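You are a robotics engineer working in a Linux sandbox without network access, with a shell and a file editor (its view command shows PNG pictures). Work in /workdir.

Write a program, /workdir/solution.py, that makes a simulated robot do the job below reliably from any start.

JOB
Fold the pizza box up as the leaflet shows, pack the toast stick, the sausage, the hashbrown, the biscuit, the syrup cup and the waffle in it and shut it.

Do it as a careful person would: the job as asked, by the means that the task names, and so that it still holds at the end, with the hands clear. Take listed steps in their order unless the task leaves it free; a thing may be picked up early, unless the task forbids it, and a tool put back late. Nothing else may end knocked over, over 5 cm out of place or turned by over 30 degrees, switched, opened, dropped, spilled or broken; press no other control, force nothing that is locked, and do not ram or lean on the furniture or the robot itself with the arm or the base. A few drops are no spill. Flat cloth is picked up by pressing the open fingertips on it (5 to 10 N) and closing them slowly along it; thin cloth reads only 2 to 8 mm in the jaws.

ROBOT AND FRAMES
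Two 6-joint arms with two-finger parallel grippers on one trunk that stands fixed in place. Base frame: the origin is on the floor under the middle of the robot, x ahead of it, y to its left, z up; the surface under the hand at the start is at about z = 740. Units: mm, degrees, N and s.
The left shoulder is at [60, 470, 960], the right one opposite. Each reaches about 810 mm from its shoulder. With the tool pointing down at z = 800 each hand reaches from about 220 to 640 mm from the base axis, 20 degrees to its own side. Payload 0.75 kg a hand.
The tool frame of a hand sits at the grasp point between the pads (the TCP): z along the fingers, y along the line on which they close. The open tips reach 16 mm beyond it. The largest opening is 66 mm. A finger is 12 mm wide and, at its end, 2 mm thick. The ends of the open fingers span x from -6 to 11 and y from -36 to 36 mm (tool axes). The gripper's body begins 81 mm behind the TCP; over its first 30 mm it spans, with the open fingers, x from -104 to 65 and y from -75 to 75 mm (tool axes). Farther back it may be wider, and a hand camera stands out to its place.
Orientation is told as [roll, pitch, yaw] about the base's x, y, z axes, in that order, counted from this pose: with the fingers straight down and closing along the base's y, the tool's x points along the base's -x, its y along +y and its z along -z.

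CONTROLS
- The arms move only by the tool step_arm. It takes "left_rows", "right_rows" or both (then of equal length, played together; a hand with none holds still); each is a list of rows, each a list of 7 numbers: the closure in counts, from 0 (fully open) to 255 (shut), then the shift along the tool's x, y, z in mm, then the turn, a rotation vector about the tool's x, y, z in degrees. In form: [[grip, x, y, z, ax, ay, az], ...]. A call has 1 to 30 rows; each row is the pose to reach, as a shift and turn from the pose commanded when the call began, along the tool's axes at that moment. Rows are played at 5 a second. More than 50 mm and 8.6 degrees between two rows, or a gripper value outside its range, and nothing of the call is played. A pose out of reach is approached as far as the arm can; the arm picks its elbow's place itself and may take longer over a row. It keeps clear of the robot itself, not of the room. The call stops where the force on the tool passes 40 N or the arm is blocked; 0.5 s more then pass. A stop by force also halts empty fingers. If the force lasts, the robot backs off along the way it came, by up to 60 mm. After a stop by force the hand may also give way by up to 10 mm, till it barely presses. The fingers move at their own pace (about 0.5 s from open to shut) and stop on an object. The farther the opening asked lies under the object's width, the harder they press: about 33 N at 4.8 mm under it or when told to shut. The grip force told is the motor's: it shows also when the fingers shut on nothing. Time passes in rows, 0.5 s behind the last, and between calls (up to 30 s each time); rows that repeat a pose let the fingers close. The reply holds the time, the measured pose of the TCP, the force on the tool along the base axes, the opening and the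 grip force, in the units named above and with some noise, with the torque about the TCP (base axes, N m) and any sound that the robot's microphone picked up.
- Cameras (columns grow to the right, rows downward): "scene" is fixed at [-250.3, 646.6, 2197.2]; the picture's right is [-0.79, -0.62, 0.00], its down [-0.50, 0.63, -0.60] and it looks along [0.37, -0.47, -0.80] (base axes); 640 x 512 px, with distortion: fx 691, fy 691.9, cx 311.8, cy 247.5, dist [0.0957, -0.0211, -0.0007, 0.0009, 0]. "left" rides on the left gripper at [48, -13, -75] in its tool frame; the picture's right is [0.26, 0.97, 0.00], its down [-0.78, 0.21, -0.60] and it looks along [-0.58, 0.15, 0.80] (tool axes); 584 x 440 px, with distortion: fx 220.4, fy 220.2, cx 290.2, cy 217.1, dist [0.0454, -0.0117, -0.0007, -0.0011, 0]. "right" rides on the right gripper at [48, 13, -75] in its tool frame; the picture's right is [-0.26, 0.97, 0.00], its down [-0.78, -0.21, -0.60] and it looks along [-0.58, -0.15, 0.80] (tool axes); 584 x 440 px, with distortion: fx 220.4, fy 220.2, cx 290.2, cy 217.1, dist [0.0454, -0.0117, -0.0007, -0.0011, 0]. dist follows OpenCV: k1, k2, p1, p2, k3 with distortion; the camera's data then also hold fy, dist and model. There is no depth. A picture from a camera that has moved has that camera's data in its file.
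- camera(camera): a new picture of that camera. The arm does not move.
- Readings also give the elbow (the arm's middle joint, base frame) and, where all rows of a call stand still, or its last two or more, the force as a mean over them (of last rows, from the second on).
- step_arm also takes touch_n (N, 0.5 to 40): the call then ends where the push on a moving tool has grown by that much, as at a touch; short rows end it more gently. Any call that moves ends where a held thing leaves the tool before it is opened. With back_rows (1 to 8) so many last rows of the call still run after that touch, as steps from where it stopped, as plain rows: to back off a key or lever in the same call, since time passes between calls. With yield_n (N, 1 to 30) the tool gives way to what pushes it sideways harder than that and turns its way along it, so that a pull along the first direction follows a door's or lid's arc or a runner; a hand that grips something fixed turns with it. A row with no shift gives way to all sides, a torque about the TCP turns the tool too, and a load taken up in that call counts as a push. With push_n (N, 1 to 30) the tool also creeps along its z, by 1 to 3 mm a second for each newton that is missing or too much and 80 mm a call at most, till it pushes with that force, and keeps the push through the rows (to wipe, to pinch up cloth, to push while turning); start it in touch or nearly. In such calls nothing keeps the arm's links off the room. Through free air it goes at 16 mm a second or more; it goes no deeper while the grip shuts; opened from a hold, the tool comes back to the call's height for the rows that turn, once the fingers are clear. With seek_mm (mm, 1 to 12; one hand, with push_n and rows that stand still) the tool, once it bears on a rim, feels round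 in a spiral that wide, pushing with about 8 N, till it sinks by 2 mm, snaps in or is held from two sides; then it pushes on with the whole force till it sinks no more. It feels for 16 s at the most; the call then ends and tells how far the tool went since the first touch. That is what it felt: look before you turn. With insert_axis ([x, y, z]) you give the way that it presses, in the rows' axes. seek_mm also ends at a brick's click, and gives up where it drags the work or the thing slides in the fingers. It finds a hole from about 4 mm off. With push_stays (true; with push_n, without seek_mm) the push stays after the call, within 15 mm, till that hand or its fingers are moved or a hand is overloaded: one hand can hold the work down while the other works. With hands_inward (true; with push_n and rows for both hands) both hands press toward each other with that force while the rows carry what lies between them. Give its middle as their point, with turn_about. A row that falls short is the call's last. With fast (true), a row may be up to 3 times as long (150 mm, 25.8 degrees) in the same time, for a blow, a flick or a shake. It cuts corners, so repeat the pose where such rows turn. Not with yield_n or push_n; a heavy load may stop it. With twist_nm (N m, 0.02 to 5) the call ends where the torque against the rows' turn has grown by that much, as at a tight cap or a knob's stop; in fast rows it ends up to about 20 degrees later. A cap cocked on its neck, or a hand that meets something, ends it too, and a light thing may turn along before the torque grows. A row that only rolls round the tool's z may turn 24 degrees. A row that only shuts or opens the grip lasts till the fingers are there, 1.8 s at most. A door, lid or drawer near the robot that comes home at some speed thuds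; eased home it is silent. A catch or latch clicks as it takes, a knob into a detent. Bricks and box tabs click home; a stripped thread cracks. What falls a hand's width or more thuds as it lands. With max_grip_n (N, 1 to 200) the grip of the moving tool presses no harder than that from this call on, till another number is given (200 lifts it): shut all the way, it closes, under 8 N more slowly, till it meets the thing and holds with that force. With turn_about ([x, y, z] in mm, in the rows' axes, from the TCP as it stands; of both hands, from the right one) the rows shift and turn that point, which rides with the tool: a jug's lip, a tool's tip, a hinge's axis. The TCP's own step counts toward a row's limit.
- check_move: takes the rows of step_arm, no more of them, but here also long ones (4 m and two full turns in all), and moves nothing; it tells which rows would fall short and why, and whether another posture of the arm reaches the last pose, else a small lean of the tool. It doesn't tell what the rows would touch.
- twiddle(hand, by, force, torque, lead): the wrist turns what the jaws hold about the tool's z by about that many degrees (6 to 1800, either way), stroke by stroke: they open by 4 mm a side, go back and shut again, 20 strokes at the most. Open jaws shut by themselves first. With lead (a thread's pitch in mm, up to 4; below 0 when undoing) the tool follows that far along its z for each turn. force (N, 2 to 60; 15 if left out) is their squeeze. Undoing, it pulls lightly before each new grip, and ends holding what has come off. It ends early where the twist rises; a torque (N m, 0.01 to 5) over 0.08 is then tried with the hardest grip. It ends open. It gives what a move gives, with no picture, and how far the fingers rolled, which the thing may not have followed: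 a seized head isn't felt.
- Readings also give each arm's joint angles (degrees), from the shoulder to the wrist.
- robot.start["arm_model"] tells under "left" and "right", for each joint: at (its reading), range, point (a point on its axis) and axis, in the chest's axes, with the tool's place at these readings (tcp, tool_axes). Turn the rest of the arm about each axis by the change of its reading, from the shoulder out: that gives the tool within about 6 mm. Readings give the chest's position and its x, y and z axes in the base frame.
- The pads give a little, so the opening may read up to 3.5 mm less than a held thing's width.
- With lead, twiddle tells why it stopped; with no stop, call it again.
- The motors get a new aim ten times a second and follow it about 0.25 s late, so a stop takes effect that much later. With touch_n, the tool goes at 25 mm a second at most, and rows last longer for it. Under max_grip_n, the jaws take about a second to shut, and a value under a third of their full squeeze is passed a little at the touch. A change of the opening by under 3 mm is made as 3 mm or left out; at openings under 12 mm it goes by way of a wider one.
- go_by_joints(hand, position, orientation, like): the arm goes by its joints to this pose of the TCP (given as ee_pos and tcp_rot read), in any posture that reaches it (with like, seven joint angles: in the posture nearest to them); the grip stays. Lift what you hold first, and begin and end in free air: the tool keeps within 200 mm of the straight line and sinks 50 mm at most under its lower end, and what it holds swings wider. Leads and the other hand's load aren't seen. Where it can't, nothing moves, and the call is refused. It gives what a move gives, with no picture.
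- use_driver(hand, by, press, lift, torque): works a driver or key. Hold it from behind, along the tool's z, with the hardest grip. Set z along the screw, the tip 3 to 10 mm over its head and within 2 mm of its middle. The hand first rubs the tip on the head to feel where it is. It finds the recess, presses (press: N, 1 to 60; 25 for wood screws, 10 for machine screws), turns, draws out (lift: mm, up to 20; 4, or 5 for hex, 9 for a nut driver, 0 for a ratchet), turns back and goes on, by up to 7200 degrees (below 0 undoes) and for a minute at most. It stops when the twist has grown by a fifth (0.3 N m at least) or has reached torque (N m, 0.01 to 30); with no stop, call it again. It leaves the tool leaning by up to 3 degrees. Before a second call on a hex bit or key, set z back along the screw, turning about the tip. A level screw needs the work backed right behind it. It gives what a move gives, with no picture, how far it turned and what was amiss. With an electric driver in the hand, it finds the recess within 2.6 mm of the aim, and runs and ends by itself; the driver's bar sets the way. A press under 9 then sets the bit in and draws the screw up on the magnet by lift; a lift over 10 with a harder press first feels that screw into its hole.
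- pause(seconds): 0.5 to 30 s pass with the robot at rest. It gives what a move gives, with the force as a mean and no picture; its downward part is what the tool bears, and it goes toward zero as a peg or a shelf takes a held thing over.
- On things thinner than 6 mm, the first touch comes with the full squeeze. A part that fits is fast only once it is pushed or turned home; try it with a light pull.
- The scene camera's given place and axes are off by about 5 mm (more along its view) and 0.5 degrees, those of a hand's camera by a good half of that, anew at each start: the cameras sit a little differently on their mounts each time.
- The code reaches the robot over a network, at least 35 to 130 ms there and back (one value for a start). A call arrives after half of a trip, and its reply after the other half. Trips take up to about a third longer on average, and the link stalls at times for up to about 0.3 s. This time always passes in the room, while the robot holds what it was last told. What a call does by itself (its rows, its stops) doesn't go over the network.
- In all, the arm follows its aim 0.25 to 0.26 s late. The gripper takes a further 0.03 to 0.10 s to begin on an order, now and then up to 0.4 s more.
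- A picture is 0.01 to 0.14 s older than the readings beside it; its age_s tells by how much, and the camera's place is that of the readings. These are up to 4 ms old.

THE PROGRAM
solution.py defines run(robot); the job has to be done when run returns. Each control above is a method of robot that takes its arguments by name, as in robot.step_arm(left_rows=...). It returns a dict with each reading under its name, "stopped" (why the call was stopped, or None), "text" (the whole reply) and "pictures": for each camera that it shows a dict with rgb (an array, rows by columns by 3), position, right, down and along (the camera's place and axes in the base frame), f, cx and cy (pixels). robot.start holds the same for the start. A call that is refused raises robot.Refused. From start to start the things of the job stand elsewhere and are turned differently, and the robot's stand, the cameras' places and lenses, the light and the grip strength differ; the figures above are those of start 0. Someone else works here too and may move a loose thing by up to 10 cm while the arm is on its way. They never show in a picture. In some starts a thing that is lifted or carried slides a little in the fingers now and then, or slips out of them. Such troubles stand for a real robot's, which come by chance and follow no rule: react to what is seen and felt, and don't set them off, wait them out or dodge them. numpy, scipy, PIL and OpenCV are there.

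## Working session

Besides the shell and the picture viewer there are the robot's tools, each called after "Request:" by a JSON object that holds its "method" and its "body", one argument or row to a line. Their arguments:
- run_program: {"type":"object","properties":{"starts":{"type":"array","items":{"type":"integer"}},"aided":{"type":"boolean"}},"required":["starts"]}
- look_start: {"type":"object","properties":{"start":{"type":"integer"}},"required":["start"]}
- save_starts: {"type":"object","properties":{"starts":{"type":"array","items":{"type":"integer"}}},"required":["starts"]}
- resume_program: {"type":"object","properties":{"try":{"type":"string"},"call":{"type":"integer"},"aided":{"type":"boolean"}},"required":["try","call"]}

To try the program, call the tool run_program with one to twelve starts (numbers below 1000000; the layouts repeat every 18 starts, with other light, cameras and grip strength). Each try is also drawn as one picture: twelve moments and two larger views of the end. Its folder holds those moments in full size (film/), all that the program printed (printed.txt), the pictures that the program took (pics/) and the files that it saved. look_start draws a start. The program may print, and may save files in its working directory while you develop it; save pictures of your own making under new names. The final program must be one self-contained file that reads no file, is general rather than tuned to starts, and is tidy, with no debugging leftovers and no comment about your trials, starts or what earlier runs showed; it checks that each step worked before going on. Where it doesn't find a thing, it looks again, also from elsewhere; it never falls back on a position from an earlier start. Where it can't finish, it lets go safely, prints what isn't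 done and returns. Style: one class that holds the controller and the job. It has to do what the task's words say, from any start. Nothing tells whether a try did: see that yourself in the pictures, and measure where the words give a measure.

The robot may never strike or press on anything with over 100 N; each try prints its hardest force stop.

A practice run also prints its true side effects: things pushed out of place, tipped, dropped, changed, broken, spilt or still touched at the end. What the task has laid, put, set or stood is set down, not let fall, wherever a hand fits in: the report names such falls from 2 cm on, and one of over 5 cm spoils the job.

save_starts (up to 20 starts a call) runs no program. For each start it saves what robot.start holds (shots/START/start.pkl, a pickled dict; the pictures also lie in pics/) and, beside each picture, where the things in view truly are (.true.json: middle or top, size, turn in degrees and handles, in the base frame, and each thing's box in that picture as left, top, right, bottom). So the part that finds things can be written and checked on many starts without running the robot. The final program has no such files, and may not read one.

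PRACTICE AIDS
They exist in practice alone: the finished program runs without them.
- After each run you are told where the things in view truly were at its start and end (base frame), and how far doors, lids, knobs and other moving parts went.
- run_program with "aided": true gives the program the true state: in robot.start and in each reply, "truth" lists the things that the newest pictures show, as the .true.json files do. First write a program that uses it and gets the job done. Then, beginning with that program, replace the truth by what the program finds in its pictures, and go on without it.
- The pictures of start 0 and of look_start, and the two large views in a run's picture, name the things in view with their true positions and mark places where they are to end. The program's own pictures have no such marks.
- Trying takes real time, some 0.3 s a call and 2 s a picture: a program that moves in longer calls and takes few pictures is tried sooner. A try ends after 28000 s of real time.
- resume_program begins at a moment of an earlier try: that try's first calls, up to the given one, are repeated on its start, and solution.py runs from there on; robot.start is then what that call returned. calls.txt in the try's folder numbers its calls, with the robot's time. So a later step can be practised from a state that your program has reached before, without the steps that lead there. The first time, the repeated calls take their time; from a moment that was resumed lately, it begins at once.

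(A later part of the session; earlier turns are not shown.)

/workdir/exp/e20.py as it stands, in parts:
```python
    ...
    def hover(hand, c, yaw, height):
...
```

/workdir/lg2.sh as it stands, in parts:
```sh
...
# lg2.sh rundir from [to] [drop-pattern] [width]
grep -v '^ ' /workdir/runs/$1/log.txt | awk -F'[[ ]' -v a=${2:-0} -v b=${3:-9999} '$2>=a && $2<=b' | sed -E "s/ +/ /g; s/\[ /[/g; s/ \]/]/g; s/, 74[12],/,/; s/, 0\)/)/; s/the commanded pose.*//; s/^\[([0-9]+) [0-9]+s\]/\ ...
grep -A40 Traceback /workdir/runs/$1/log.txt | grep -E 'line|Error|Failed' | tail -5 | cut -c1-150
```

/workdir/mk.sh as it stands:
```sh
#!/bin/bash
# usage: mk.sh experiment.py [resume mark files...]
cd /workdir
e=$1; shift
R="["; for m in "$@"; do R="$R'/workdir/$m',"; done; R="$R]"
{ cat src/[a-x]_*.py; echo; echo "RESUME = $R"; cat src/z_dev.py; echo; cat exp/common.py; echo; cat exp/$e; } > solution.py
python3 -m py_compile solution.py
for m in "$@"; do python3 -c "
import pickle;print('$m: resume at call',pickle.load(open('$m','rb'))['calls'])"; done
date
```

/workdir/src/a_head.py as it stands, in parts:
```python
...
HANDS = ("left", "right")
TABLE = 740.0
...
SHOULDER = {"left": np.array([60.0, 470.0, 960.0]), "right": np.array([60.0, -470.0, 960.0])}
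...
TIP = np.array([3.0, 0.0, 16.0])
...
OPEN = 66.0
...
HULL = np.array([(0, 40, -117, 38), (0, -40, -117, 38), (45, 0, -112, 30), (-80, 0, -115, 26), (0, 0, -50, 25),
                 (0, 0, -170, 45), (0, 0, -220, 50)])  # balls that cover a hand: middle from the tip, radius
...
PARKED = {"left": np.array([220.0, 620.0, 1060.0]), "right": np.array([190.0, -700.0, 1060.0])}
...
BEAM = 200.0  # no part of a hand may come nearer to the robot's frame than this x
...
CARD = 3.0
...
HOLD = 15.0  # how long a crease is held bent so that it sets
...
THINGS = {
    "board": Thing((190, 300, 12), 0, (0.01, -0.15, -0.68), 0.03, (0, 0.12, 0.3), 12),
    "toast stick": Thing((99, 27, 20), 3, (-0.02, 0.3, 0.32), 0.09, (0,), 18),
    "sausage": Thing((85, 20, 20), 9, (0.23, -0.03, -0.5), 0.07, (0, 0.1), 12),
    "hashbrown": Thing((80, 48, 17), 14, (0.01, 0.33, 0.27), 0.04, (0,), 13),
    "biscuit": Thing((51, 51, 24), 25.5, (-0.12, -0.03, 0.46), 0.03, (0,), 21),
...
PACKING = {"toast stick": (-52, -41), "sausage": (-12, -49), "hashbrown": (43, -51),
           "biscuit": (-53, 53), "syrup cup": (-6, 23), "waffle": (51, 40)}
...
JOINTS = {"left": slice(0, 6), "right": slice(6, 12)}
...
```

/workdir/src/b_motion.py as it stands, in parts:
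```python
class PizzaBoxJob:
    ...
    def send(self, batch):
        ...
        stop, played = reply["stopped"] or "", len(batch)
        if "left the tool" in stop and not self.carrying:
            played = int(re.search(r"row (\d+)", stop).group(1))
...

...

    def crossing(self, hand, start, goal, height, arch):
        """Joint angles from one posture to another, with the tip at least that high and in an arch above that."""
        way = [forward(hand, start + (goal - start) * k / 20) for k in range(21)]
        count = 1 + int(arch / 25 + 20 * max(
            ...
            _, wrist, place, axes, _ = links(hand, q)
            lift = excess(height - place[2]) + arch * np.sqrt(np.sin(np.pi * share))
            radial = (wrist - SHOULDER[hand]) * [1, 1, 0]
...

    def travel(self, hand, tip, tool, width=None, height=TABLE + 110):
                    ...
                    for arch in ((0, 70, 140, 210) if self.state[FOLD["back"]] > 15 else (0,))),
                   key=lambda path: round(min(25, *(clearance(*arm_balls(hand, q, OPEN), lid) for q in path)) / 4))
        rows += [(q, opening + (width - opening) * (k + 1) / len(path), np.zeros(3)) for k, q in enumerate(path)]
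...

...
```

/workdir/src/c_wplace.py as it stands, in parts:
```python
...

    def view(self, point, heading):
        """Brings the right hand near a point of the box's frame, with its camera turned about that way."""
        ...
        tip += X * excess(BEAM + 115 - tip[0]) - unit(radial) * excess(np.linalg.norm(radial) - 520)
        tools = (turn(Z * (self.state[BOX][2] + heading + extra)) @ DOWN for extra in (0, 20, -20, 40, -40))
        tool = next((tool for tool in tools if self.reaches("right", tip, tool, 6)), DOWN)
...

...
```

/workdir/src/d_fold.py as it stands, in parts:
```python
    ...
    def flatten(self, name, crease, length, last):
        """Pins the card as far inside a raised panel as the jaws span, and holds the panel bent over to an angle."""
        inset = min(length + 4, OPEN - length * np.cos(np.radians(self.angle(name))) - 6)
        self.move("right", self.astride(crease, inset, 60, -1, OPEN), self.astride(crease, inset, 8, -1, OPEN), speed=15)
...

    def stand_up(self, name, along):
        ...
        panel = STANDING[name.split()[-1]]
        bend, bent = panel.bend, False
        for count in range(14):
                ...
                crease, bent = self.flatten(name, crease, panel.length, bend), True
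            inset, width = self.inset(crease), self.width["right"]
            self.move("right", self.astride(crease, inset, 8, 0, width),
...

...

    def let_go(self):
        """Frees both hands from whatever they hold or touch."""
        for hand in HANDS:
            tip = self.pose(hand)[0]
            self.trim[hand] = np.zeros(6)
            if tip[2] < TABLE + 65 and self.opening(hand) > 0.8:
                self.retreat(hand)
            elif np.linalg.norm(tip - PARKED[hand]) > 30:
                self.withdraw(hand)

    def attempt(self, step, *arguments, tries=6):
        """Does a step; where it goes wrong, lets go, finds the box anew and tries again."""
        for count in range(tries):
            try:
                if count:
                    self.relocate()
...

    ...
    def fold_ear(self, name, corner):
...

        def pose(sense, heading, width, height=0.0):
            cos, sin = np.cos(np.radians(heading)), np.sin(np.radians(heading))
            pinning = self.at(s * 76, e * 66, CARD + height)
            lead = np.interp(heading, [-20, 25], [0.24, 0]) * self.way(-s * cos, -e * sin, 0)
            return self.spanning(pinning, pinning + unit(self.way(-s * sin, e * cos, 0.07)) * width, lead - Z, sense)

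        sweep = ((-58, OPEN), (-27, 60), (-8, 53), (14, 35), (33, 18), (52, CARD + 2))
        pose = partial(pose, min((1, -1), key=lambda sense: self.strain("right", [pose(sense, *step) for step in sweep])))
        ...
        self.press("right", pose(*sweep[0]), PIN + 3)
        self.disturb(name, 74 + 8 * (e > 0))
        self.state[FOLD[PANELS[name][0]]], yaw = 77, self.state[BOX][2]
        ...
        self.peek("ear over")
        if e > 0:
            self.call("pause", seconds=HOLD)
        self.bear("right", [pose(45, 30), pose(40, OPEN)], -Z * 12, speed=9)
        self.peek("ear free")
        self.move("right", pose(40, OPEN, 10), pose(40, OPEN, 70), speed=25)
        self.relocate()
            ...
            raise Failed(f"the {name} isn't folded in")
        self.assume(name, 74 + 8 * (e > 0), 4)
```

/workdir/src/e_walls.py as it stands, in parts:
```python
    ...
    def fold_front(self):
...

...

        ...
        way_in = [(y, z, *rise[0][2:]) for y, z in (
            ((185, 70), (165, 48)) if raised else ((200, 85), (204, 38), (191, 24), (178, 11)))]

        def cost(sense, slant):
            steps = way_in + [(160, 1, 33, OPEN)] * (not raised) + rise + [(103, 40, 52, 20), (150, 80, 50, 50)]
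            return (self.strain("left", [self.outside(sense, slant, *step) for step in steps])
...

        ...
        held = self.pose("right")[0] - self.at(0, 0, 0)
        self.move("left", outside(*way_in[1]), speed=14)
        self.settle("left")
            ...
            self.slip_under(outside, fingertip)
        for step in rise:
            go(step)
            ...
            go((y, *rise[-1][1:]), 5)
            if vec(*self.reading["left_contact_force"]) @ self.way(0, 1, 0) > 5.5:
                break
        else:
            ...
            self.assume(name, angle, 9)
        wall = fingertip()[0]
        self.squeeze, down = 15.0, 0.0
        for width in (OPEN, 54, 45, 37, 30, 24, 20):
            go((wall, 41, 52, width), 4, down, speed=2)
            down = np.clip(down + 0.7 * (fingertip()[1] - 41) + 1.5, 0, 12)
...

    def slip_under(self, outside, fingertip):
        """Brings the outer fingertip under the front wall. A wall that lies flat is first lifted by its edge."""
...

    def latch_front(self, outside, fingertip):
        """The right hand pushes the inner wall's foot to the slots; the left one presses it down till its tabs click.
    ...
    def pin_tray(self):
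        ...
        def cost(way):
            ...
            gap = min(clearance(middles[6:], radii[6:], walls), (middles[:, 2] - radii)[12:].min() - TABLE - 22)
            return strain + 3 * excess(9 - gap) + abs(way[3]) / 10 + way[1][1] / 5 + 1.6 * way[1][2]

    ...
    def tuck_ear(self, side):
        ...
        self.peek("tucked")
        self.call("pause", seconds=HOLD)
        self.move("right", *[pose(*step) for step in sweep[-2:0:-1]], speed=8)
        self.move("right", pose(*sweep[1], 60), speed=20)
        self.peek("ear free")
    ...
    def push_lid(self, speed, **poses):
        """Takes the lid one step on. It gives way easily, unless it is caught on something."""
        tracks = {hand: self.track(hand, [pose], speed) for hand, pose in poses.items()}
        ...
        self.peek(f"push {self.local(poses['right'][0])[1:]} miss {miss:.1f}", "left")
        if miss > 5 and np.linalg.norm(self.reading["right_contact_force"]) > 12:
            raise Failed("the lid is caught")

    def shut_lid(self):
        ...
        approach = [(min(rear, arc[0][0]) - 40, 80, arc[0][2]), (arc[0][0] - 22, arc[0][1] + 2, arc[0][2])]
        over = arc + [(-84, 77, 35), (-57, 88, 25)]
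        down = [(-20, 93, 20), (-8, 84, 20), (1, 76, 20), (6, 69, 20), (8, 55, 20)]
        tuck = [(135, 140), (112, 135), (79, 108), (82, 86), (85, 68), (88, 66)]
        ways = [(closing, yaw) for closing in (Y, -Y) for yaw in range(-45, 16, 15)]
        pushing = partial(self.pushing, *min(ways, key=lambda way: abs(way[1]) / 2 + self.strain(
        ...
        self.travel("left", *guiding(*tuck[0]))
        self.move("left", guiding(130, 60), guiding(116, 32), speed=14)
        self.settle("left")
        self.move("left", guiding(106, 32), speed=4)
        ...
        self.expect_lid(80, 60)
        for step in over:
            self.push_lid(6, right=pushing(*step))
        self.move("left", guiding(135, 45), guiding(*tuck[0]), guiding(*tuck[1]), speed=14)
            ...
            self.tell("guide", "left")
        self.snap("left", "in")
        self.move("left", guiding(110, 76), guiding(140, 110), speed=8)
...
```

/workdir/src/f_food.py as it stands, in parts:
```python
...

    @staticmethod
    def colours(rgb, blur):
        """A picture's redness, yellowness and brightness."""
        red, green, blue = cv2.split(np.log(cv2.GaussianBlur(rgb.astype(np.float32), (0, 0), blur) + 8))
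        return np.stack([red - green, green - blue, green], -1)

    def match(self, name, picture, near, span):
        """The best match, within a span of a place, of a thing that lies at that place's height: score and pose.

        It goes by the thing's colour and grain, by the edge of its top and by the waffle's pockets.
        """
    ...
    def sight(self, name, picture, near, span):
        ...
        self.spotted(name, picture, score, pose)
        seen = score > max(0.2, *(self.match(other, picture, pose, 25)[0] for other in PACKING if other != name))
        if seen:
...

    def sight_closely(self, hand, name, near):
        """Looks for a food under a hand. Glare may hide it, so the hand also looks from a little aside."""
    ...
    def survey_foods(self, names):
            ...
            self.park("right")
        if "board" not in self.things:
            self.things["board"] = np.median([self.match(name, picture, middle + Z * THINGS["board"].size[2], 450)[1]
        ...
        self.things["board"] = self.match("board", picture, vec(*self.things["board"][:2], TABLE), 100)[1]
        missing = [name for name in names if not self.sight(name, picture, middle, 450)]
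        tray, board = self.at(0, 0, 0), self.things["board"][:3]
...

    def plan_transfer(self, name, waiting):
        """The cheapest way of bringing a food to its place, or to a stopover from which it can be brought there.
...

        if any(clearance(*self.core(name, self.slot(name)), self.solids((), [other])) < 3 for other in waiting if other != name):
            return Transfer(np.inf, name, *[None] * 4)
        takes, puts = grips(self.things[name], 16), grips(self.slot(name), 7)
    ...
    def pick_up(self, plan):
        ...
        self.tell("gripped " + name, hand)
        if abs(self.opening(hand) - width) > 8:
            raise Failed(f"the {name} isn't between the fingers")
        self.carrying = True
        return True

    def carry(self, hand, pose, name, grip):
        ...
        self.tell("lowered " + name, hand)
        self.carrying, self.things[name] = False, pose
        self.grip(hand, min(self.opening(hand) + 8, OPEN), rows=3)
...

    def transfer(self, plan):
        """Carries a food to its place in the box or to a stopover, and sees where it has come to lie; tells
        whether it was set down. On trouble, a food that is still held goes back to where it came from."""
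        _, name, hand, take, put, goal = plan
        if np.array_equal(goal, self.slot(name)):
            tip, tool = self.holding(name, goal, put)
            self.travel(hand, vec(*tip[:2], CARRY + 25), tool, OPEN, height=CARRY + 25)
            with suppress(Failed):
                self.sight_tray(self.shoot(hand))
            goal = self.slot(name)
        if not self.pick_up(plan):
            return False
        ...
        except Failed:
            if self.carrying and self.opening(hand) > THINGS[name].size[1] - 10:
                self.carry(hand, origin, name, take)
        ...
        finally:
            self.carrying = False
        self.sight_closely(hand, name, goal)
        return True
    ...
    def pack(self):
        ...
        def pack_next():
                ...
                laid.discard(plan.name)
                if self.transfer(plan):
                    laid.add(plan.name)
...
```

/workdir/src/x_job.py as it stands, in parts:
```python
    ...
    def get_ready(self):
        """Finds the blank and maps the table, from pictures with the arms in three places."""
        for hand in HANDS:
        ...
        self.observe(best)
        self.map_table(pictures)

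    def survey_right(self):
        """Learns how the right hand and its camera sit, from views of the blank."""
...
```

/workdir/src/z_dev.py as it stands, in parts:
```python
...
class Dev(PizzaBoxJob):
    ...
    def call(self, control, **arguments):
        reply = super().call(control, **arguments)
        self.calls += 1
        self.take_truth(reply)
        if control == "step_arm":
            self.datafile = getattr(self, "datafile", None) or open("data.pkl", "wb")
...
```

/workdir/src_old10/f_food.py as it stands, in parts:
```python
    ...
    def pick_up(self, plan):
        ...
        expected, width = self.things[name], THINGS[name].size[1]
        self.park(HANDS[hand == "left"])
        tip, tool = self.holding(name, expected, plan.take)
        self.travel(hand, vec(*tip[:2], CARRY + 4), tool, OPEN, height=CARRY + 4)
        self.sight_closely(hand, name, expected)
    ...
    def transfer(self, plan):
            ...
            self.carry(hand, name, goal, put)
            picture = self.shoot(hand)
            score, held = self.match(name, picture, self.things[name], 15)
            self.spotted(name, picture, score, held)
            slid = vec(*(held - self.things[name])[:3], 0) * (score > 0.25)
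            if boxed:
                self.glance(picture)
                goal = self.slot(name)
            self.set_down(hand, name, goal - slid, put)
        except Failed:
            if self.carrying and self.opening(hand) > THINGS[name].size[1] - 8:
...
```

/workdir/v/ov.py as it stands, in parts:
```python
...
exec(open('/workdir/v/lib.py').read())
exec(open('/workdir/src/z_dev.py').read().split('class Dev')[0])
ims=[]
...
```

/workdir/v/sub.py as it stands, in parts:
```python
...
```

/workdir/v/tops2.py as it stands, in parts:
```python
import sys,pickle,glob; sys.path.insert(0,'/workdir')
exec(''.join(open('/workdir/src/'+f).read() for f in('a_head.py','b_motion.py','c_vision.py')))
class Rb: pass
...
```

```bash
cd /workdir; cat > v/t33.py <<'EOF'
exec(open('/workdir/v/t28.py').read().split('for spec')[0])
for run,call,t0,t1,hand,name in (('078_start247',936,1861,1870,'right','toast stick'),('078_start248',743,1624,1648,'left','toast stick')):
    D=load(run); pic,state,cov,shift,truth,calls=pickle.load(open(f'/workdir/runs/{run}/shot{call:04d}.pkl','rb'))
    j=job_of({}); j.state=state; t=truth[name]; pose=vec(*t['centre'][:2],t['foot_top_z'][0],t['yaw']); cargo=None
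    print(run,'back',state[LID])
    for a,b in zip(D,D[1:]):
        if t0<=a[0]['time_s']<t1 and hand+'_rows' in b[1]:
            j.reading=a[0]
            if cargo is None:
                tip,tool=j.pose(hand); m,r=j.core(name,pose); cargo=(m-tip)@tool
            tip0,tool0=a[2][hand]; o=[]
            for row in b[1][hand+'_rows']:
                tool=tool0@turn(row[4:]); tip=tip0-tool0@TIP+tool0@vec(*row[1:4])+tool@TIP
                q=inverse(hand,tip,tool)+state[JOINTS[hand]]; tip,tool=forward(hand,q)
                o.append((clearance(tip+cargo@tool.T,10,j.solids()),clearance(*arm_balls(hand,q,28),j.solids())))
            print(round(b[0]['time_s']),j.local(tip),'food',np.round([x[0] for x in o])[::2].astype(int),'arm',np.round([x[1] for x in o])[::2].astype(int), 'F',b[0][hand+'_contact_force'])
EOF
python3 v/t33.py
```

```text
078_start247 back [33.1 28.8]
1863 [226.1 121.6  58.6] food [86 88 87] arm [39 53 45] F [-2.5, -2.3, -1.6]
1868 [-46.9 -38.2  60.2] food [88 70 36 16  2 23 48 24  9  9] arm [48 65 58 22 18 38 69 47 30 30] F [2.3, 2.2, -1.1]
1869 [227.9 130.   24.6] food [91 93 93] arm [32 20 15] F [-1.5, -1.5, 0.0]
1871 [-47.4 -38.7  80.9] food [29 22] arm [46 39] F [-0.2, -1.2, -1.1]
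078_start248 back [35.  30.8]
1626 [ 62.3 179.1  50.7] food [47 46 46] arm [62 61 61] F [1.6, -2.1, -0.9]
1631 [ 28.6 107.8  62.3] food [50 46 46 46 42 32 26 22 15  8  3] arm [63 53 47 41 37 33 29 26 20 10  4] F [-3.1, 4.9, 0.7]
1636 [ 82.5 270.7   3.4] food [ 53  69  86  97  98 100 104 109 116 125] arm [64 71 79 89 89 82 79 80 85 93] F [-2.7, 5.3, -0.5]
1638 [ 25.8 122.3  76.2] food [17 17 23] arm [21 17 22] F [-1.9, 2.9, 0.2]
1639 [-24.5  23.   49.6] food [22 20 20] arm [43 31 26] F [-1.9, 4.0, 11.3]
1641 [-40.5  14.8  83.6] food [32 40] arm [39 46] F [-2.4, 3.3, 14.9]
1642 [-39.6  13.1  55.5] food [25 31] arm [30 36] F [-1.0, 1.4, 11.8]
1643 [-40.1  15.2  48.3] food [25 29] arm [28 33] F [0.9, 0.3, 14.7]
1644 [-40.5  16.3  46.2] food [23 28] arm [25 32] F [-1.7, 3.2, 14.8]
1646 [-40.5  16.2  18.7] food [27 28 28 28] arm [26 22 17 20] F [-3.9, 9.2, 31.2]
1647 [-39.8  18.4  43.7] food [21 26] arm [25 31] F [-0.8, 1.4, 4.3]
1654 [ 23.  107.2  48.1] food [ 31  21  15  11   9  10  11   3 -11  -9  -5] arm [35 33 22 14  5 -1 -4 -5 -4  1 -4] F [3.3, -5.6, -2.2]
```

```bash
cd /workdir; sed -i 's/tip0,tool0=a\[2\]\[hand\]/tip0,tool0=b[2][hand]/; s/t0<=a\[0\]\[.time_s.\]<t1/t0<=a[0]["time_s"]<t1-8*(hand=="left")/' v/t33.py; python3 v/t33.py; grep -E '^\[(739|74[0-3]) ' runs/078_start248/log.txt | grep look; grep -E '^\[(93[0-6]) ' runs/078_start247/log.txt | grep look
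```

```text
078_start247 back [33.1 28.8]
1863 [226.1 121.6  58.6] food [86 88 87] arm [39 53 45] F [-2.5, -2.3, -1.6]
1868 [-47.3 -38.5  80.1] food [91 78 49 36 18 31 57 33 22 22] arm [66 85 68 39 38 50 79 55 39 39] F [2.3, 2.2, -1.1]
1869 [-46.8 -38.1  45.2] food [8 5 5] arm [28 23 19] F [-1.5, -1.5, 0.0]
1871 [-46.9 -38.3  45.9] food [10  8] arm [31 25] F [-0.2, -1.2, -1.1]
078_start248 back [35.  30.8]
1626 [ 62.3 179.1  50.7] food [47 46 46] arm [62 61 61] F [1.6, -2.1, -0.9]
1631 [ 28.2 108.1  82.3] food [61 53 53 52 50 45 39 33 28 24 15] arm [73 61 56 52 49 46 43 38 31 25 23] F [-3.1, 4.9, 0.7]
1636 [-32.2  23.7  83.6] food [ 9 -3 -9  2 18 33 41 39 37 37] arm [24 25 22 20 20 24 30 38 47 55] F [-2.7, 5.3, -0.5]
1638 [-39.7  12.5  91.3] food [39 42 47] arm [50 45 52] F [-1.9, 2.9, 0.2]
1639 [-39.2  11.7  56.6] food [32 29 29] arm [38 33 30] F [-1.9, 4.0, 11.3]
1641 [-40.1  14.   48.8] food [27 30] arm [27 33] F [-2.4, 3.3, 14.9]
[739 1597s] look scene 222/0 d [-0.9  0.8 -0.8] back=35~3/nan lid=30~4/nan flap=87~2/60
[740 1597s] look scene 230/0 d [-0.9  0.8 -0.9] flap=87~2/60
[931 1833s] look scene 208/0 d [-6.6  1.1  0.2] back=33~4/nan lid=29~4/nan flap=69~1/64 NW=99~2/91
[932 1833s] look scene 212/0 d [-6.5  1.1  0.2] flap=69~1/64 NW=99~2/91
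[934 1845s] look right 21/0 d [-6.5  1.1  0.4] top=83~0/79 NW=99~2/91
```

```bash
cd /workdir; grep -E 'pin tray|RETRY|NOTE|tucked|behind' runs/078_start235/log.txt | tail -8 | sed -E 's/ +/ /g; s/the commanded pose.*//; s/ (NFE|FFE|front|top|inner|near|far)=[0-9]+//g' | cut -c1-170; grep -h 'pin tray' runs/07[6-8]*/log.txt | sed -E 's/.*tray //' | tr '\n' ' '; T=$(grep 'RETRY fold_back' runs/078_start235/log.txt | head -1 | sed -E 's/^\[[0-9]+ ([0-9]+)s.*/\1/'); echo; python3 v/t28.py 078_start235:$T:7 | cut -c1-200
```

```text
[58 100s] NOTE ['stopped in row 6 (right hand): the held thing left the tool; 
[455 934s] NOTE ['stopped in row 5 (left hand): the held thing left the tool; 
[458 937s] NOTE ['stopped in row 1 (left hand): the held thing left the tool; 
[474 961s] NOTE ['heard: click, click']
[684 1406s] pin tray (1, (-20, 34, 5.0), 22, 0)
[691 1423s] NOTE ['stopped in row 8 (right hand): the force on the tool passed its limit at 46 N (the readings are from after the stop) (hand on the other arm); 
[693 1425s] RETRY fold_back the arm stopped short: stopped in row 8 (right hand): the force on the tool passed its limit at 46 N (the readings are from after the stop) (h
[695 1429s] NOTE ['stopped in row 9 (left hand): the arm was blocked (hand on the other arm); 
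(-1, (-20, 22, 5.0), 38, 0) (1, (20, 34, 5.0), 38, 0) (1, (-20, 34, 5.0), 22, 0) (-1, (-20, 22, 5.0), 30, 10) (-1, (-20, 22, 5.0), 30, 10) (-1, (-20, 34, 5.0), 30, 0) (-1, (-20, 34, 5.0), 30, 0) (1, (-20, 34, 5.0), 38, 0) (-1, (-20, 22, 5.0), 30, 10) Traceback (most recent call last):
  File "/workdir/v/t28.py", line 14, in <module>
    j=job_of({}); j.state=[s for s in shots if s[5]>call][0][1]
                          ~~~~~~~~~~~~~~~~~~~~~~~~~~~~~~~^^^
IndexError: list index out of range
```

```bash
cd /workdir; cat > v/t34.py <<'EOF'
exec(open('/workdir/v/t28.py').read().split('for spec')[0])
run='078_start235'; D=load(run); m=pickle.load(open(f'/workdir/runs/{run}/mark_end.pkl','rb'))
j=job_of({}); j.state=m['state']; print(j.state[BOX])
for d in D[-7:]:
    j.reading=d[0]; a,b=hull(*j.pose('left')),hull(*j.pose('right'))
    G=np.linalg.norm(a[:,None]-b,axis=2)-HULL[:,3]-HULL[:,3:]
    A,B=arm_balls('left',j.joints('left'),66),arm_balls('right',j.joints('right'),66)
    H=np.linalg.norm(A[0][:,None]-B[0],axis=2)-A[1][:,None]-B[1]
    print(round(d[0]['time_s']),'L',j.local(j.pose('left')[0]),'R',j.local(j.pose('right')[0]),'gap',round(G.min()),np.unravel_index(G.argmin(),G.shape),round(H.min()),np.unravel_index(H.argmin(),H.shape),d[0]['right_contact_force'])
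for h in HANDS: print(h,(j.pose(h)[1].T@turn(Z*j.state[BOX][2])).round(2).tolist())
EOF
python3 v/t34.py | sed 's/np.int64//g'
```

```text
[391.1 -39.9   2.8]
1423 L [-19.   35.3   4.1] R [-85.6 -75.1  52.6] gap 5 ((3), (3)) 5 ((15), (15)) [-1.6, -0.8, 4.8]
1427 L [-19.8  36.8   4.4] R [-85.9 -74.9  52.6] gap 5 ((3), (3)) 5 ((15), (15)) [0.6, -1.1, 8.0]
1429 L [-27.1  59.1  26.4] R [-81.9 -72.7  58. ] gap -7 ((3), (3)) -7 ((15), (15)) [0.2, -1.6, 3.0]
1432 L [-28.8  61.3  23.9] R [-82.6 -73.5  55.3] gap -6 ((3), (3)) -6 ((15), (15)) [0.1, 0.8, 1.6]
1434 L [-36.4  78.1  42.1] R [-80.  -71.1  60.2] gap -6 ((3), (3)) -6 ((15), (15)) [-1.0, -0.9, 10.4]
1436 L [-35.8  75.4  43.4] R [-78.9 -70.2  63.5] gap -6 ((3), (3)) -6 ((15), (15)) [0.6, 0.2, 1.6]
1438 L [-35.4  75.   44.7] R [-79.1 -71.1  94.3] gap 19 ((3), (3)) 19 ((15), (15)) [1.0, 1.6, -1.1]
left [[-0.05, 1.0, 0.08], [0.99, 0.06, -0.11], [-0.12, 0.07, -0.99]]
right [[-0.86, -0.5, -0.11], [-0.5, 0.86, 0.04], [0.08, 0.09, -0.99]]
```

```bash
cd /workdir; cat > /tmp/ed.py <<'EOF'
exec(open('/workdir/v/sub.py').read())
sub('b_motion.py',[
("        self.carrying = False\n","        self.cargo = np.zeros((0, 3))  # the corners of a carried food, in the tool's axes from the tip\n"),
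("and not self.carrying:","and not len(self.cargo):"),
('''    def crossing(self, hand, start, goal, height, arch):
        """Joint angles from one posture to another, with the tip at least that high and in an arch above that."""
''','''    def balls(self, hand, q):
        """Balls that cover an arm and mark the corners of what it carries: their middles and radii."""
        (tip, tool), (middles, radii) = forward(hand, q), arm_balls(hand, q, OPEN)
        return np.vstack([middles, tip + self.cargo @ tool.T]), np.r_[radii, np.zeros(len(self.cargo))]

    def crossing(self, hand, start, goal, height, arch):
        """Joint angles from one posture to another, with nothing under that height and in an arch above it."""
'''),
('''            lift = excess(height - place[2]) + arch''','''            middles, radii = self.balls(hand, q)
            lift = excess(height - (middles[:, 2] - radii).min()) + arch'''),
("clearance(*arm_balls(hand, q, OPEN), lid)","clearance(*self.balls(hand, q), lid)"),
])
sub('c_wplace.py',[
(('    def view(self, point, heading):','        tools = (turn'),'''    @staticmethod
    def handy(tip):
        """The nearest place to this one at which the upright right hand can hover."""
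        radial = (tip - SHOULDER["right"]) * [1, 1, 0]
        return tip + X * excess(BEAM + 115 - tip[0]) - unit(radial) * excess(np.linalg.norm(radial) - 520)

    def view(self, point, heading):
        """Brings the right hand near a point of the box's frame, with its camera turned about that way."""
        tip = self.handy(self.at(*point))
'''),
])
sub('d_fold.py',[
("np.cos(np.radians(self.angle(name))) - 6)","np.cos(np.radians(self.state[FOLD[name]])) - 6)"),
(("        bend, bent = panel.bend, False","            inset, width = self.inset(crease), self.width"),'''        bend, sweeps, leant = panel.bend, 0, False
        for count in range(14):
            inset = 18 + 1.3 * excess(self.state[FOLD[name]] - 38)  # so that the camera sees the panel's inner face
            try:
                if count:
                    tip, tool, _ = self.astride(self.crease(name, along), (inset + 45) * (inset > 25), 150, 0, OPEN)
                    self.travel("right", self.handy(tip), tool, OPEN, height=TABLE + 62)
                    self.look()
                self.travel("right", *self.astride(self.crease(name, along), inset, 62, 0, OPEN),
                            height=TABLE + (62 if count else 110))
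                self.look()
            except Failed:
                self.relocate()
                self.travel("right", *self.astride(self.crease(name, along), inset, 62, 0, OPEN))
            angle, crease = self.angle(name), self.crease(name, along)
            self.log("crease", name, along, crease.sense, crease.tilt, crease.lean, round(angle))
            if (sweeps if bend else leant) and angle >= panel.least or sweeps > 2 and self.state[FOLD[name]] > panel.least - 12:
                return
            if self.state[FOLD[name]] < 50 or not bend:
                crease, leant = self.raise_panel(name, crease, panel)
            else:
                bend = min(bend + 8 * bool(sweeps and angle), 172)
                crease, sweeps = self.flatten(name, crease, panel.length, bend), sweeps + 1
'''),
(("    def let_go(self):","    def attempt("),'''    def let_go(self):
        """Frees both hands from whatever they hold or touch. A hand that is blocked tries again after the other."""
        free = {hand for hand in HANDS if np.linalg.norm(self.pose(hand)[0] - PARKED[hand]) < 30}
        for hand in ("right", "left") * 2:
            tip, tool = self.pose(hand)
            self.trim[hand] = np.zeros(6)
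            if hand not in free:
                with suppress(Failed, self.robot.Refused):
                    if hand == "right" and tip[2] < TABLE + 65 and abs(tool[2, 1]) > 0.25:
                        self.retreat(hand)
                    else:
                        self.withdraw(hand)
                    free.add(hand)

'''),
('''        with suppress(Failed):
            self.move(hand, (tip - tool[:, 2] * 65, tool), speed=12)
''','''        if self.reaches(hand, tip - tool[:, 2] * 65, tool, 1):
            self.move(hand, (tip - tool[:, 2] * 65, tool), speed=12)
'''),
("s * 76, e * 66, CARD + height","s * 79, e * 63, CARD + height"),
("np.interp(heading, [-20, 25], [0.24, 0])","np.interp(heading, [-20, 25, 60], [0.24, 0, -0.33])"),
("sweep = ((-58, OPEN), (-27, 60), (-8, 53), (14, 35), (33, 18), (52, CARD + 2))","sweep = ((-53, OPEN), (-22, 61), (-3, 55), (19, 39), (37, 23), (51, 11), (63, CARD + 2))"),
("self.disturb(name, 74 + 8 * (e > 0))","self.disturb(name, 85)"),
("self.assume(name, 74 + 8 * (e > 0), 4)","self.assume(name, 85, 4)"),
('''        if e > 0:
            self.call("pause", seconds=HOLD)
        self.bear("right", [pose(45, 30), pose(40, OPEN)], -Z * 12, speed=9)
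''','''        self.call("pause", seconds=HOLD)
        self.bear("right", [pose(48, 30), pose(30, OPEN)], -Z * 12, speed=9)
'''),
("pose(40, OPEN, 10), pose(40, OPEN, 70)","pose(30, OPEN, 10), pose(30, OPEN, 70)"),
])
sub('e_walls.py',[
("((185, 70), (165, 48)) if raised else ((200, 85), (204, 38), (191, 24), (178, 11)))]","((185, 70), (165, 48)) if raised else ((200, 85), (190, 36), (176, 17), (165, 8)))]"),
("[(160, 1, 33, OPEN)] * (not raised)","[(158, 1, 33, OPEN), (140, 72, 33, 0)] * (not raised)"),
(('        self.move("left", outside(*way_in[1]), speed=14)','        for step in rise:'),'''        if self.state[FOLD["front"]] < 14:
            self.lift_front(outside)
        self.move("left", outside(*way_in[1]), speed=10)
        self.settle("left")
        if not raised:
            self.move("left", *[outside(*step) for step in way_in[2:]], speed=6)
            self.press("left", outside(158, 1.2, 33, OPEN), 7)
            self.tell(f"under {fingertip()}", "left")
            if np.abs(fingertip() - [158, 1.2]).max() > 11:
                raise Failed("the left hand doesn't get under the front wall")
            self.table_felt += fingertip()[1] - 1.2
'''),
('''            if vec(*self.reading["left_contact_force"]) @ self.way(0, 1, 0) > 5.5:
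''','''            resistance = vec(*self.reading["left_contact_force"]) @ self.way(0, 1, 0)
            if resistance > 5.5:
'''),
('''        wall = fingertip()[0]
        self.squeeze, down = 15.0, 0.0''','''        wall = fingertip()[0] + min(0.4 * (resistance - 5), 3)
        self.squeeze, down = 15.0, 0.0'''),
("go((wall, 41, 52, width), 4, down, speed=2)","go((wall, 41, 52, width), 3, down, speed=2)"),
(("    def slip_under(","    def latch_front("),'''    def lift_front(self, outside):
        """Lifts the front wall by a light grip on the inner wall, so that a gap for a fingertip stays under it."""
        rotation, shift = panel_poses(self.state)["inner"]

        def pose(along, angle, width):
            """With the tip that far up the inner wall, and the front wall at that angle."""
            arm = self.local(rotation @ vec(0, 161.4 + along, CARD / 2) + shift) - vec(0, 101.5, CARD / 2)
            arm = turn(X * excess(angle - self.state[FOLD["front"]])) @ arm * (1 + angle / 800)
            _, y, z = vec(0, 101.5, CARD / 2) + arm + turn(X * -33) @ Y * width / 2
            return outside(y, z, 33, width)

        self.move("left", pose(72, 0, 38), speed=12)
        self.settle("left")
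        self.move("left", pose(30, 0, 38), speed=7)
        self.squeeze = 5.0
        self.grip("left", 0, rows=6)
        self.tell("inner held", "left")
        if not 0.8 < self.opening("left") < 12:
            raise Failed("the inner wall isn't between the fingers")
        self.move("left", *[pose(30, angle, 0) for angle in range(6, 43, 6)], speed=5)
        self.tell("lifted", "left")
        self.call("pause", seconds=8)
        self.move("left", pose(30, 32, 0), pose(30, 22, 0), pose(30, 20, 30), speed=5)
        self.tell("lift free", "left")
        self.squeeze = 200.0
        self.assume("front", 18, 7)

'''),
('''            return strain + 3 * excess(9 - gap) + abs(way[3]) / 10 + way[1][1] / 5 + 1.6 * way[1][2]''',
'''            rear = (self.local(middles)[:, 1] - radii)[12:17].min()  # the right hand works behind this
            return strain + 3 * excess(9 - gap) + 2 * excess(5 - rear) + abs(way[3]) / 10 + way[1][1] / 5 + 1.6 * way[1][2]'''),
('''        """Takes the lid one step on. It gives way easily, unless it is caught on something."""''','''        """Takes the lid one step on; tells whether it gave way, as it does unless it is caught on something."""'''),
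('''        if miss > 5 and np.linalg.norm(self.reading["right_contact_force"]) > 12:
            raise Failed("the lid is caught")
''','''        return miss < 5 or np.linalg.norm(self.reading["right_contact_force"]) < 11
'''),
(("        over = arc + [(-84","        ways = [(closing"),'''        over = arc + [(-84, 77, 35), (-57, 88, 25), (-20, 93, 20)]
        down = [(-8, 84, 20), (1, 76, 20), (6, 69, 20), (8, 55, 20)]
        tuck = [(138, 135), (108, 128), (97, 113), (81, 102), (82, 80), (83, 66), (89, 66)]
'''),
('''        self.move("left", guiding(130, 60), guiding(116, 32), speed=14)
''','''        with suppress(Failed):
            self.sight_tray(self.shoot("left"))
        self.move("left", guiding(130, 60), guiding(116, 32), speed=14)
'''),
(('        for step in over:\n            self.push_lid(6','        self.snap("left", "in")'),'''        if not all(self.push_lid(6, right=pushing(*step)) for step in over):
            raise Failed("the lid is caught")
        self.move("left", guiding(135, 45), guiding(*tuck[0]), guiding(*tuck[1]), speed=14)
        for hand in HANDS:
            self.settle(hand, tries=2)
        self.snap("left", "before")
        self.move("left", guiding(*tuck[2]), guiding(*tuck[3]), speed=4)
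        self.settle("left", tries=2)
        self.snap("left", "tucked"); self.tell("tucked", "left")
        depth = 0
        for step, (y, z) in zip(down, tuck[4:]):
            while not self.push_lid(3, right=pushing(*step), left=guiding(y - depth, z)):
                depth += 6
                if depth > 18:
                    raise Failed("the flap is caught on the front wall")
            self.tell("guide", "left")
'''),
])
sub('f_food.py',[
("seen = score > max(0.2, ","seen = score > max(0.48, "),
(('        if "board" not in self.things:','        missing = [name for name in names'),'''        score, board = self.match("board", picture, self.things["board"], 110)
        if score > 0.5:
            self.things["board"] = board
'''),
("    def sight_closely(",'''    def find_board(self, picture):
        """Finds the board by the foods that lie on it."""
        above = vec(470, 60, TABLE + THINGS["board"].size[2])
        middle = np.median([self.match(name, picture, above, 450)[1] for name in PACKING], 0)
        self.things["board"] = self.match("board", picture, vec(*middle[:2], TABLE), 100)[1]

    def sight_closely('''),
('''        if abs(self.opening(hand) - width) > 8:
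            raise Failed(f"the {name} isn't between the fingers")
        self.carrying = True
''','''        if not 0.7 * width < self.opening(hand) < width + 6:
            raise Failed(f"the {name} isn't between the fingers")
        tip, tool = holding()
        corners = np.array(list(product((-0.5, 0.5), (-0.5, 0.5), (0, 1)))) * THINGS[name].size
        self.cargo = (pose[:3] + corners @ turn(Z * pose[3]).T - tip) @ tool
'''),
("self.carrying, self.things[name] = False, pose","self.cargo, self.things[name] = self.cargo[:0], pose"),
('''        if np.array_equal(goal, self.slot(name)):
''','''        self.park(HANDS[hand == "left"])
        if np.array_equal(goal, self.slot(name)):
'''),
('''            with suppress(Failed):
                self.sight_tray(self.shoot(hand))
            goal = self.slot(name)
''','''            picture = self.shoot(hand)
            with suppress(Failed):
                self.sight_tray(picture)
            for other in inside:
                self.sight(other, picture, self.at(0, 0, 0), 90)
            goal = self.slot(name)
            if self.blocked(name, inside):
                return False
'''),
("    def transfer(self, plan):","    def transfer(self, plan, inside):"),
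("whether it was set down. On trouble, a food that is still held goes back to where it came from.\"\"\"","whether it was set down. The foods inside the box are checked first, lest one lies in that place.\n        On trouble, a food that is still held goes back to where it came from.\"\"\""),
("if self.carrying and self.opening(hand) > THINGS[name].size[1] - 10:","if len(self.cargo) and self.opening(hand) > 0.6 * THINGS[name].size[1]:"),
("            self.carrying = False\n","            self.cargo = self.cargo[:0]\n"),
('''    def plan_transfer(self''','''    def blocked(self, name, others):
        """Whether one of these other foods lies in a food's place."""
        return any(clearance(*self.core(name, self.slot(name)), self.solids((), [other])) < 1 for other in others if other != name)

    def plan_transfer(self'''),
('''        if any(clearance(*self.core(name, self.slot(name)), self.solids((), [other])) < 3 for other in waiting if other != name):
''','''        if self.blocked(name, waiting):
'''),
("if self.transfer(plan):","if self.transfer(plan, laid):"),
])
sub('x_job.py',[('''        self.map_table(pictures)
''','''        self.map_table(pictures)
        self.find_board(pictures[-1])
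'''),("Finds the blank and maps the table","Finds the blank and the board and maps the table")])
sub('z_dev.py',[("        self.calls += 1\n","        self.calls += 1\n        if self.reading['time_s'] > 3400: raise TimeoutError\n")])
EOF
python3 /tmp/ed.py; grep -n 'carrying' src/*.py mock* exp/full.py v/mock* 2>/dev/null; sed -n '/def local/,/def way/p;/def at(/,+3p' src/c_vision.py; cat mock.sh; cat exp/full.py
```

```text
    def at(self, x, y, z):
        """A point of the box's frame in the base frame."""
        return turn(Z * self.state[BOX][2]) @ vec(x, y, z) + vec(*self.state[BOX][:2], TABLE)

    def local(self, point):
        return (point - self.at(0, 0, 0)) @ turn(Z * self.state[BOX][2])

    def tool(self, along, closing):
        """Tool axes with the fingers along one direction of the box's frame, closing along another."""
        z = unit(self.way(*along))
        x = unit(np.cross(self.way(*closing), z))
        return np.array([x, np.cross(z, x), z]).T

#!/bin/bash
# mock.sh [x]
cd /workdir; export OMP_NUM_THREADS=1 OPENBLAS_NUM_THREADS=1
(timeout 560 python3 v/mockall.py "${A:-[0,1,2,3,4,5,6,7,8]}" $1 > /tmp/m1.txt 2>&1 &  timeout 560 python3 v/mockall.py "${B:-[9,10,11,12,13,14,15,16,17]}" $1 > /tmp/m2.txt 2>&1; wait)
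cat /tmp/m1.txt /tmp/m2.txt | grep -vE 'The box is folded|^$|^ ' | awk '!s[$0]++' | cut -c1-170
def experiment(j):
    j.run()
```

```bash
cd /workdir; cat > /tmp/ed.py <<'EOF'
exec(open('/workdir/v/sub.py').read())
sub('f_food.py',[
(('    def blocked(self','    def plan_transfer(self'),'''    def in_the_way(self, name, others):
        """Those of the other foods that lie in a food's place."""
        return {other for other in others
                if other != name and clearance(*self.core(name, self.slot(name)), self.solids((), [other])) < 1}

'''),
("if self.blocked(name, waiting):","if self.in_the_way(name, waiting):"),
('''            for other in inside:
''','''            for other in laid:
'''),
('''            if self.blocked(name, inside):
                return False
''','''            if self.in_the_way(name, laid):
                laid -= self.in_the_way(name, laid)
                return False
'''),
("def transfer(self, plan, inside):","def transfer(self, plan, laid):"),
("The foods inside the box are checked first, lest one lies in that place.","A food already laid that turns out to be in that place must be laid anew first."),
])
sub('d_fold.py',[('''            if (sweeps if bend else leant) and angle >= panel.least or sweeps > 2 and self.state[FOLD[name]] > panel.least - 12:
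                return
''','''            if sweeps and angle >= panel.least or (sweeps > 2 or leant and not bend) and (
                    self.state[FOLD[name]] >= panel.least - 4 * sweeps):
                return
''')])
EOF
python3 /tmp/ed.py; cat v/mockall.py | head -120
```

```text
"""Dry run of the whole job on the saved layouts. usage: mockall.py '[layouts]'"""
import sys,os,types,pickle,random,io,contextlib
os.makedirs('/tmp/mock',exist_ok=True)
src=open('/workdir/v/mock.py').read()
exec(open('/workdir/v/g5.py').read().split("if __name__")[0]); layout_=layout
LAY={k:layout(k) for k in eval(sys.argv[1])}
os.chdir('/tmp/mock')
exec(open('/workdir/solution.py').read())
exec(src[src.index('class Mock'):src.index('m=pickle.load')])
class M(Mock):
    def survey_right(self): pass
    def mark(self,n): self.log('MARK',n); self.notes.append((n,self.state[BOX].copy()))
    def sight(self,*a): return True
    def pack(self): pickle.dump(self.state,open(f'state{k}.pkl','wb')) if len(sys.argv)>2 else super().pack()
    def shift(self,*a): self.shifts+=1; super().shift(*a)
    def match(self,name,*a): return 0.5,self.things[name].copy()
    def log(self,*a):
        super().log(*a)
        if a[0] in('front','pin tray','wing','shut','RETRY','plan'): self.out.append(a)
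for k,l in LAY.items():
    random.seed(k)
    st=pickle.load(open(f'/workdir/shots/{k}/start.pkl','rb'))
    j=M(types.SimpleNamespace(start=st,Refused=KeyboardInterrupt)); j.logfile=open(f'log{k}.txt','w',buffering=1); j.notes=[]; j.out=[]; j.shifts=0
    j.state,j.room,j.support,j.things=l.state,l.room,l.support,l.things; j.truth={}
    for h in HANDS: j.anchor(h)
    j.play({h:j.track(h,[(PARKED[h],DOWN)],45) for h in HANDS})
    try: j.run()
    except Exception: print(traceback.format_exc()[-300:])
    def d(n,y):
        b=dict(j.notes).get(n)
        return '-' if b is None else f"{b.astype(int)} {np.linalg.norm(b[:2]+turn(Z*b[2])[:2,1]*y-SHOULDER['left'][:2]):.0f}"
    print(k,'t',int(j.reading['time_s']),'shifts',j.shifts,'front',d('ready',101),'back',d('stage7',101),
          *[f"{a[0]}:{' '.join(str(round(x)) if isinstance(x,float) and x<1e9 else str(x) for x in a[1:])}" for a in j.out if a[0] in ('front','RETRY')][:3],'|',*[f"{a[2][:2]}{a[3][0].upper()}{a[1]}" for a in j.out if a[0]=='plan'],flush=True)
```

```bash
cd /workdir; sed -n '/class Mock/,/m=pickle.load/p' v/mock.py | head -70; ./mk.sh full.py | tail -2; time ./mock.sh
```

```text
class Mock(Dev):
    def call(self, control, **a):
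        r=dict(self.reading,stopped=None,text=''); self.calls+=1
        for h in HANDS:
            if control=='step_arm' and h+'_rows' in a:
                rows=a[h+'_rows']; assert 1<=len(rows)<=30
                r['time_s']+=0.2*len(rows)+0.5
                q=self.aim[h]-self.state[JOINTS[h]]; tip,tool=forward(h,q)
                r[h+'_ee_pos']=list(tip-tool@TIP); r[h+'_tcp_rot']=list(to_rpy(tool)); r[h+'_joint angles']=list(np.insert(q,2,0))
                r[h+'_contact_force']=list(-self.force[h]*([1.2,1.2,1] if h=='left' else 1))
                w=OPEN*(1-rows[-1][0]/255)
                r[h+'_width']=min(OPEN,max(w+(9 if h=='right' and 28<w<58 and random.random()<0.9 else 0),2.5))
        if control=='pause': r['time_s']+=a['seconds']
        self.clicks+=self.force['left'][2]<-25
        self.reading=r; return r
    def look(self,camera='right',least=0): self.covariance=np.diag(np.minimum(np.diag(self.covariance),1))
    def peek(self,*a): pass
    def tell(self,*a): pass
    def angles(self): return {}
    def snap(self,*a): pass
    def get_ready(self): pass
    def sync(self,*a): pass
    def survey_left(self): pass
    def shoot(self,name): return dict(name=name)
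    def observe(self,p,*a,**k): self.look()
    def spotted(self,*a): pass
    def match(self,name,picture,near,span):
        if name not in self.things:
            t=self.truth[name.replace('board','serving board')]; self.things[name]=vec(*t['centre'][:2],t['foot_top_z'][0],t['yaw'])
        return 0.5,self.things[name].copy()
    def sight(self,name,picture,near,span):
        self.match(name,picture,near,span); return True
    def grip(self,hand,width,rows=1):
        super().grip(hand,width,rows)
        if self.squeeze==4 and width==0: self.reading[hand+'_width']=self.food_width
    def pick_up(self,plan):
        self.food_width=THINGS[plan.name].size[1]; return super().pick_up(plan)
m=pickle.load(open(mark,'rb'))
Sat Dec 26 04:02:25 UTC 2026
0 t 1442 shifts 6 front [ 317 -273   -9] 699 back [ 351 -209   14] 639 front:1 8 18 | toR13 saR18 haL54 haR11 biR14 syL63 syR9 waR43
1 t 1495 shifts 8 front [357 -85   2] 541 back [387 -32   2] 515 front:1 0 1 | toL14 saL19 haL25 biL10 syL7 waL26
2 t 1572 shifts 6 front [ 338 -212   -3] 647 back [ 391 -149    2] 612 front:1 0 6 | toL131 toR0 saL83 saR0 haL75 haR27 biL50 syR16 waL75 waR34
3 t 1464 shifts 9 front [ 309 -190   -6] 617 back [ 404 -104    5] 580 front:1 0 1 | toR41 saL57 saR16 haL57 haR16 biL20 syL19 waL61
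4 t 1542 shifts 9 front [ 340 -237    0] 668 back [ 410 -107    0] 591 front:1 0 9 | toL59 toR0 saL52 saR12 biL22 syL23 waR37 haL149 haR101
5 t 1429 shifts 9 front [ 393 -205    3] 662 back [ 386 -120    3] 586 front:1 0 8 | toR12 saR19 haL50 haR9 biR18 syL19 waL76 waR24
6 t 1512 shifts 7 front [ 301 -227   -3] 646 back [ 392 -107    9] 573 front:1 0 5 | toL57 toR0 saL63 saR4 haL102 haR2 biL19 syL18 waR28
7 t 1512 shifts 8 front [ 305 -214    0] 634 back [406 -88  11] 563 front:1 0 2 | toR19 saL53 saR13 haL58 haR18 biL18 syL16 waL58
8 t 1513 shifts 7 front [ 317 -277    2] 694 back [ 380 -215    9] 660 front:1 0 13 | toR0 saR6 haR19 biR22 syL43 syR1 waL57 waR15
9 t 1456 shifts 6 front [ 340 -248   -6] 684 back [ 369 -161    5] 610 front:1 4 14 | toR3 saR23 haR25 biR33 syL27 waL57 waR17
10 t 1448 shifts 5 front [ 323 -185   -5] 619 back [ 460 -112  -11] 642 front:1 0 2 | toR32 saL44 saR0 haL46 haR2 biR19 syL29 waR80
11 t 1614 shifts 9 front [ 359 -223   -3] 667 back [ 397 -137    2] 606 front:1 0 10 | toL65 toR0 saL100 saR0 biR29 syR23 waR34 haL73 haR23
12 t 1661 shifts 8 front [ 341 -170   -2] 611 back [ 371 -167   21] 609 front:1 0 1 | toL50 toR4 saL49 saR4 haL48 haR4 biL56 syL29 waL69 waR17
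13 t 1614 shifts 8 front [ 360 -253    6] 687 back [ 372 -168   12] 613 front:1 0 11 | toR60 saL60 saR4 haL52 haR5 biL52 syL28 waL61 waR17
14 t 1601 shifts 8 front [ 342 -238    0] 670 back [ 386 -155    6] 613 front:1 0 9 | toL71 toR0 saL69 saR25 haL69 haR27 biL51 syL28 waL87 waR35
15 t 1385 shifts 7 front [ 296 -282   -3] 695 back [ 324 -242   27] 660 front:1 0 16 | toR16 saR11 haR3 biR18 syR2 waR39
16 t 1482 shifts 8 front [ 322 -161   -3] 595 back [393 -76  14] 544 front:1 0 1 | toL24 saL48 saR7 haL49 haR8 biL15 syL14 waL53
17 t 1627 shifts 9 front [ 419 -177    6] 648 back [ 362 -213   30] 647 front:1 0 5 | toL48 toR7 saL48 saR7 haL49 haR7 biL54 biR9 syL53 syR0 waL78 waR20
real	4m47.100s
user	9m13.179s
sys	0m0.667s
```

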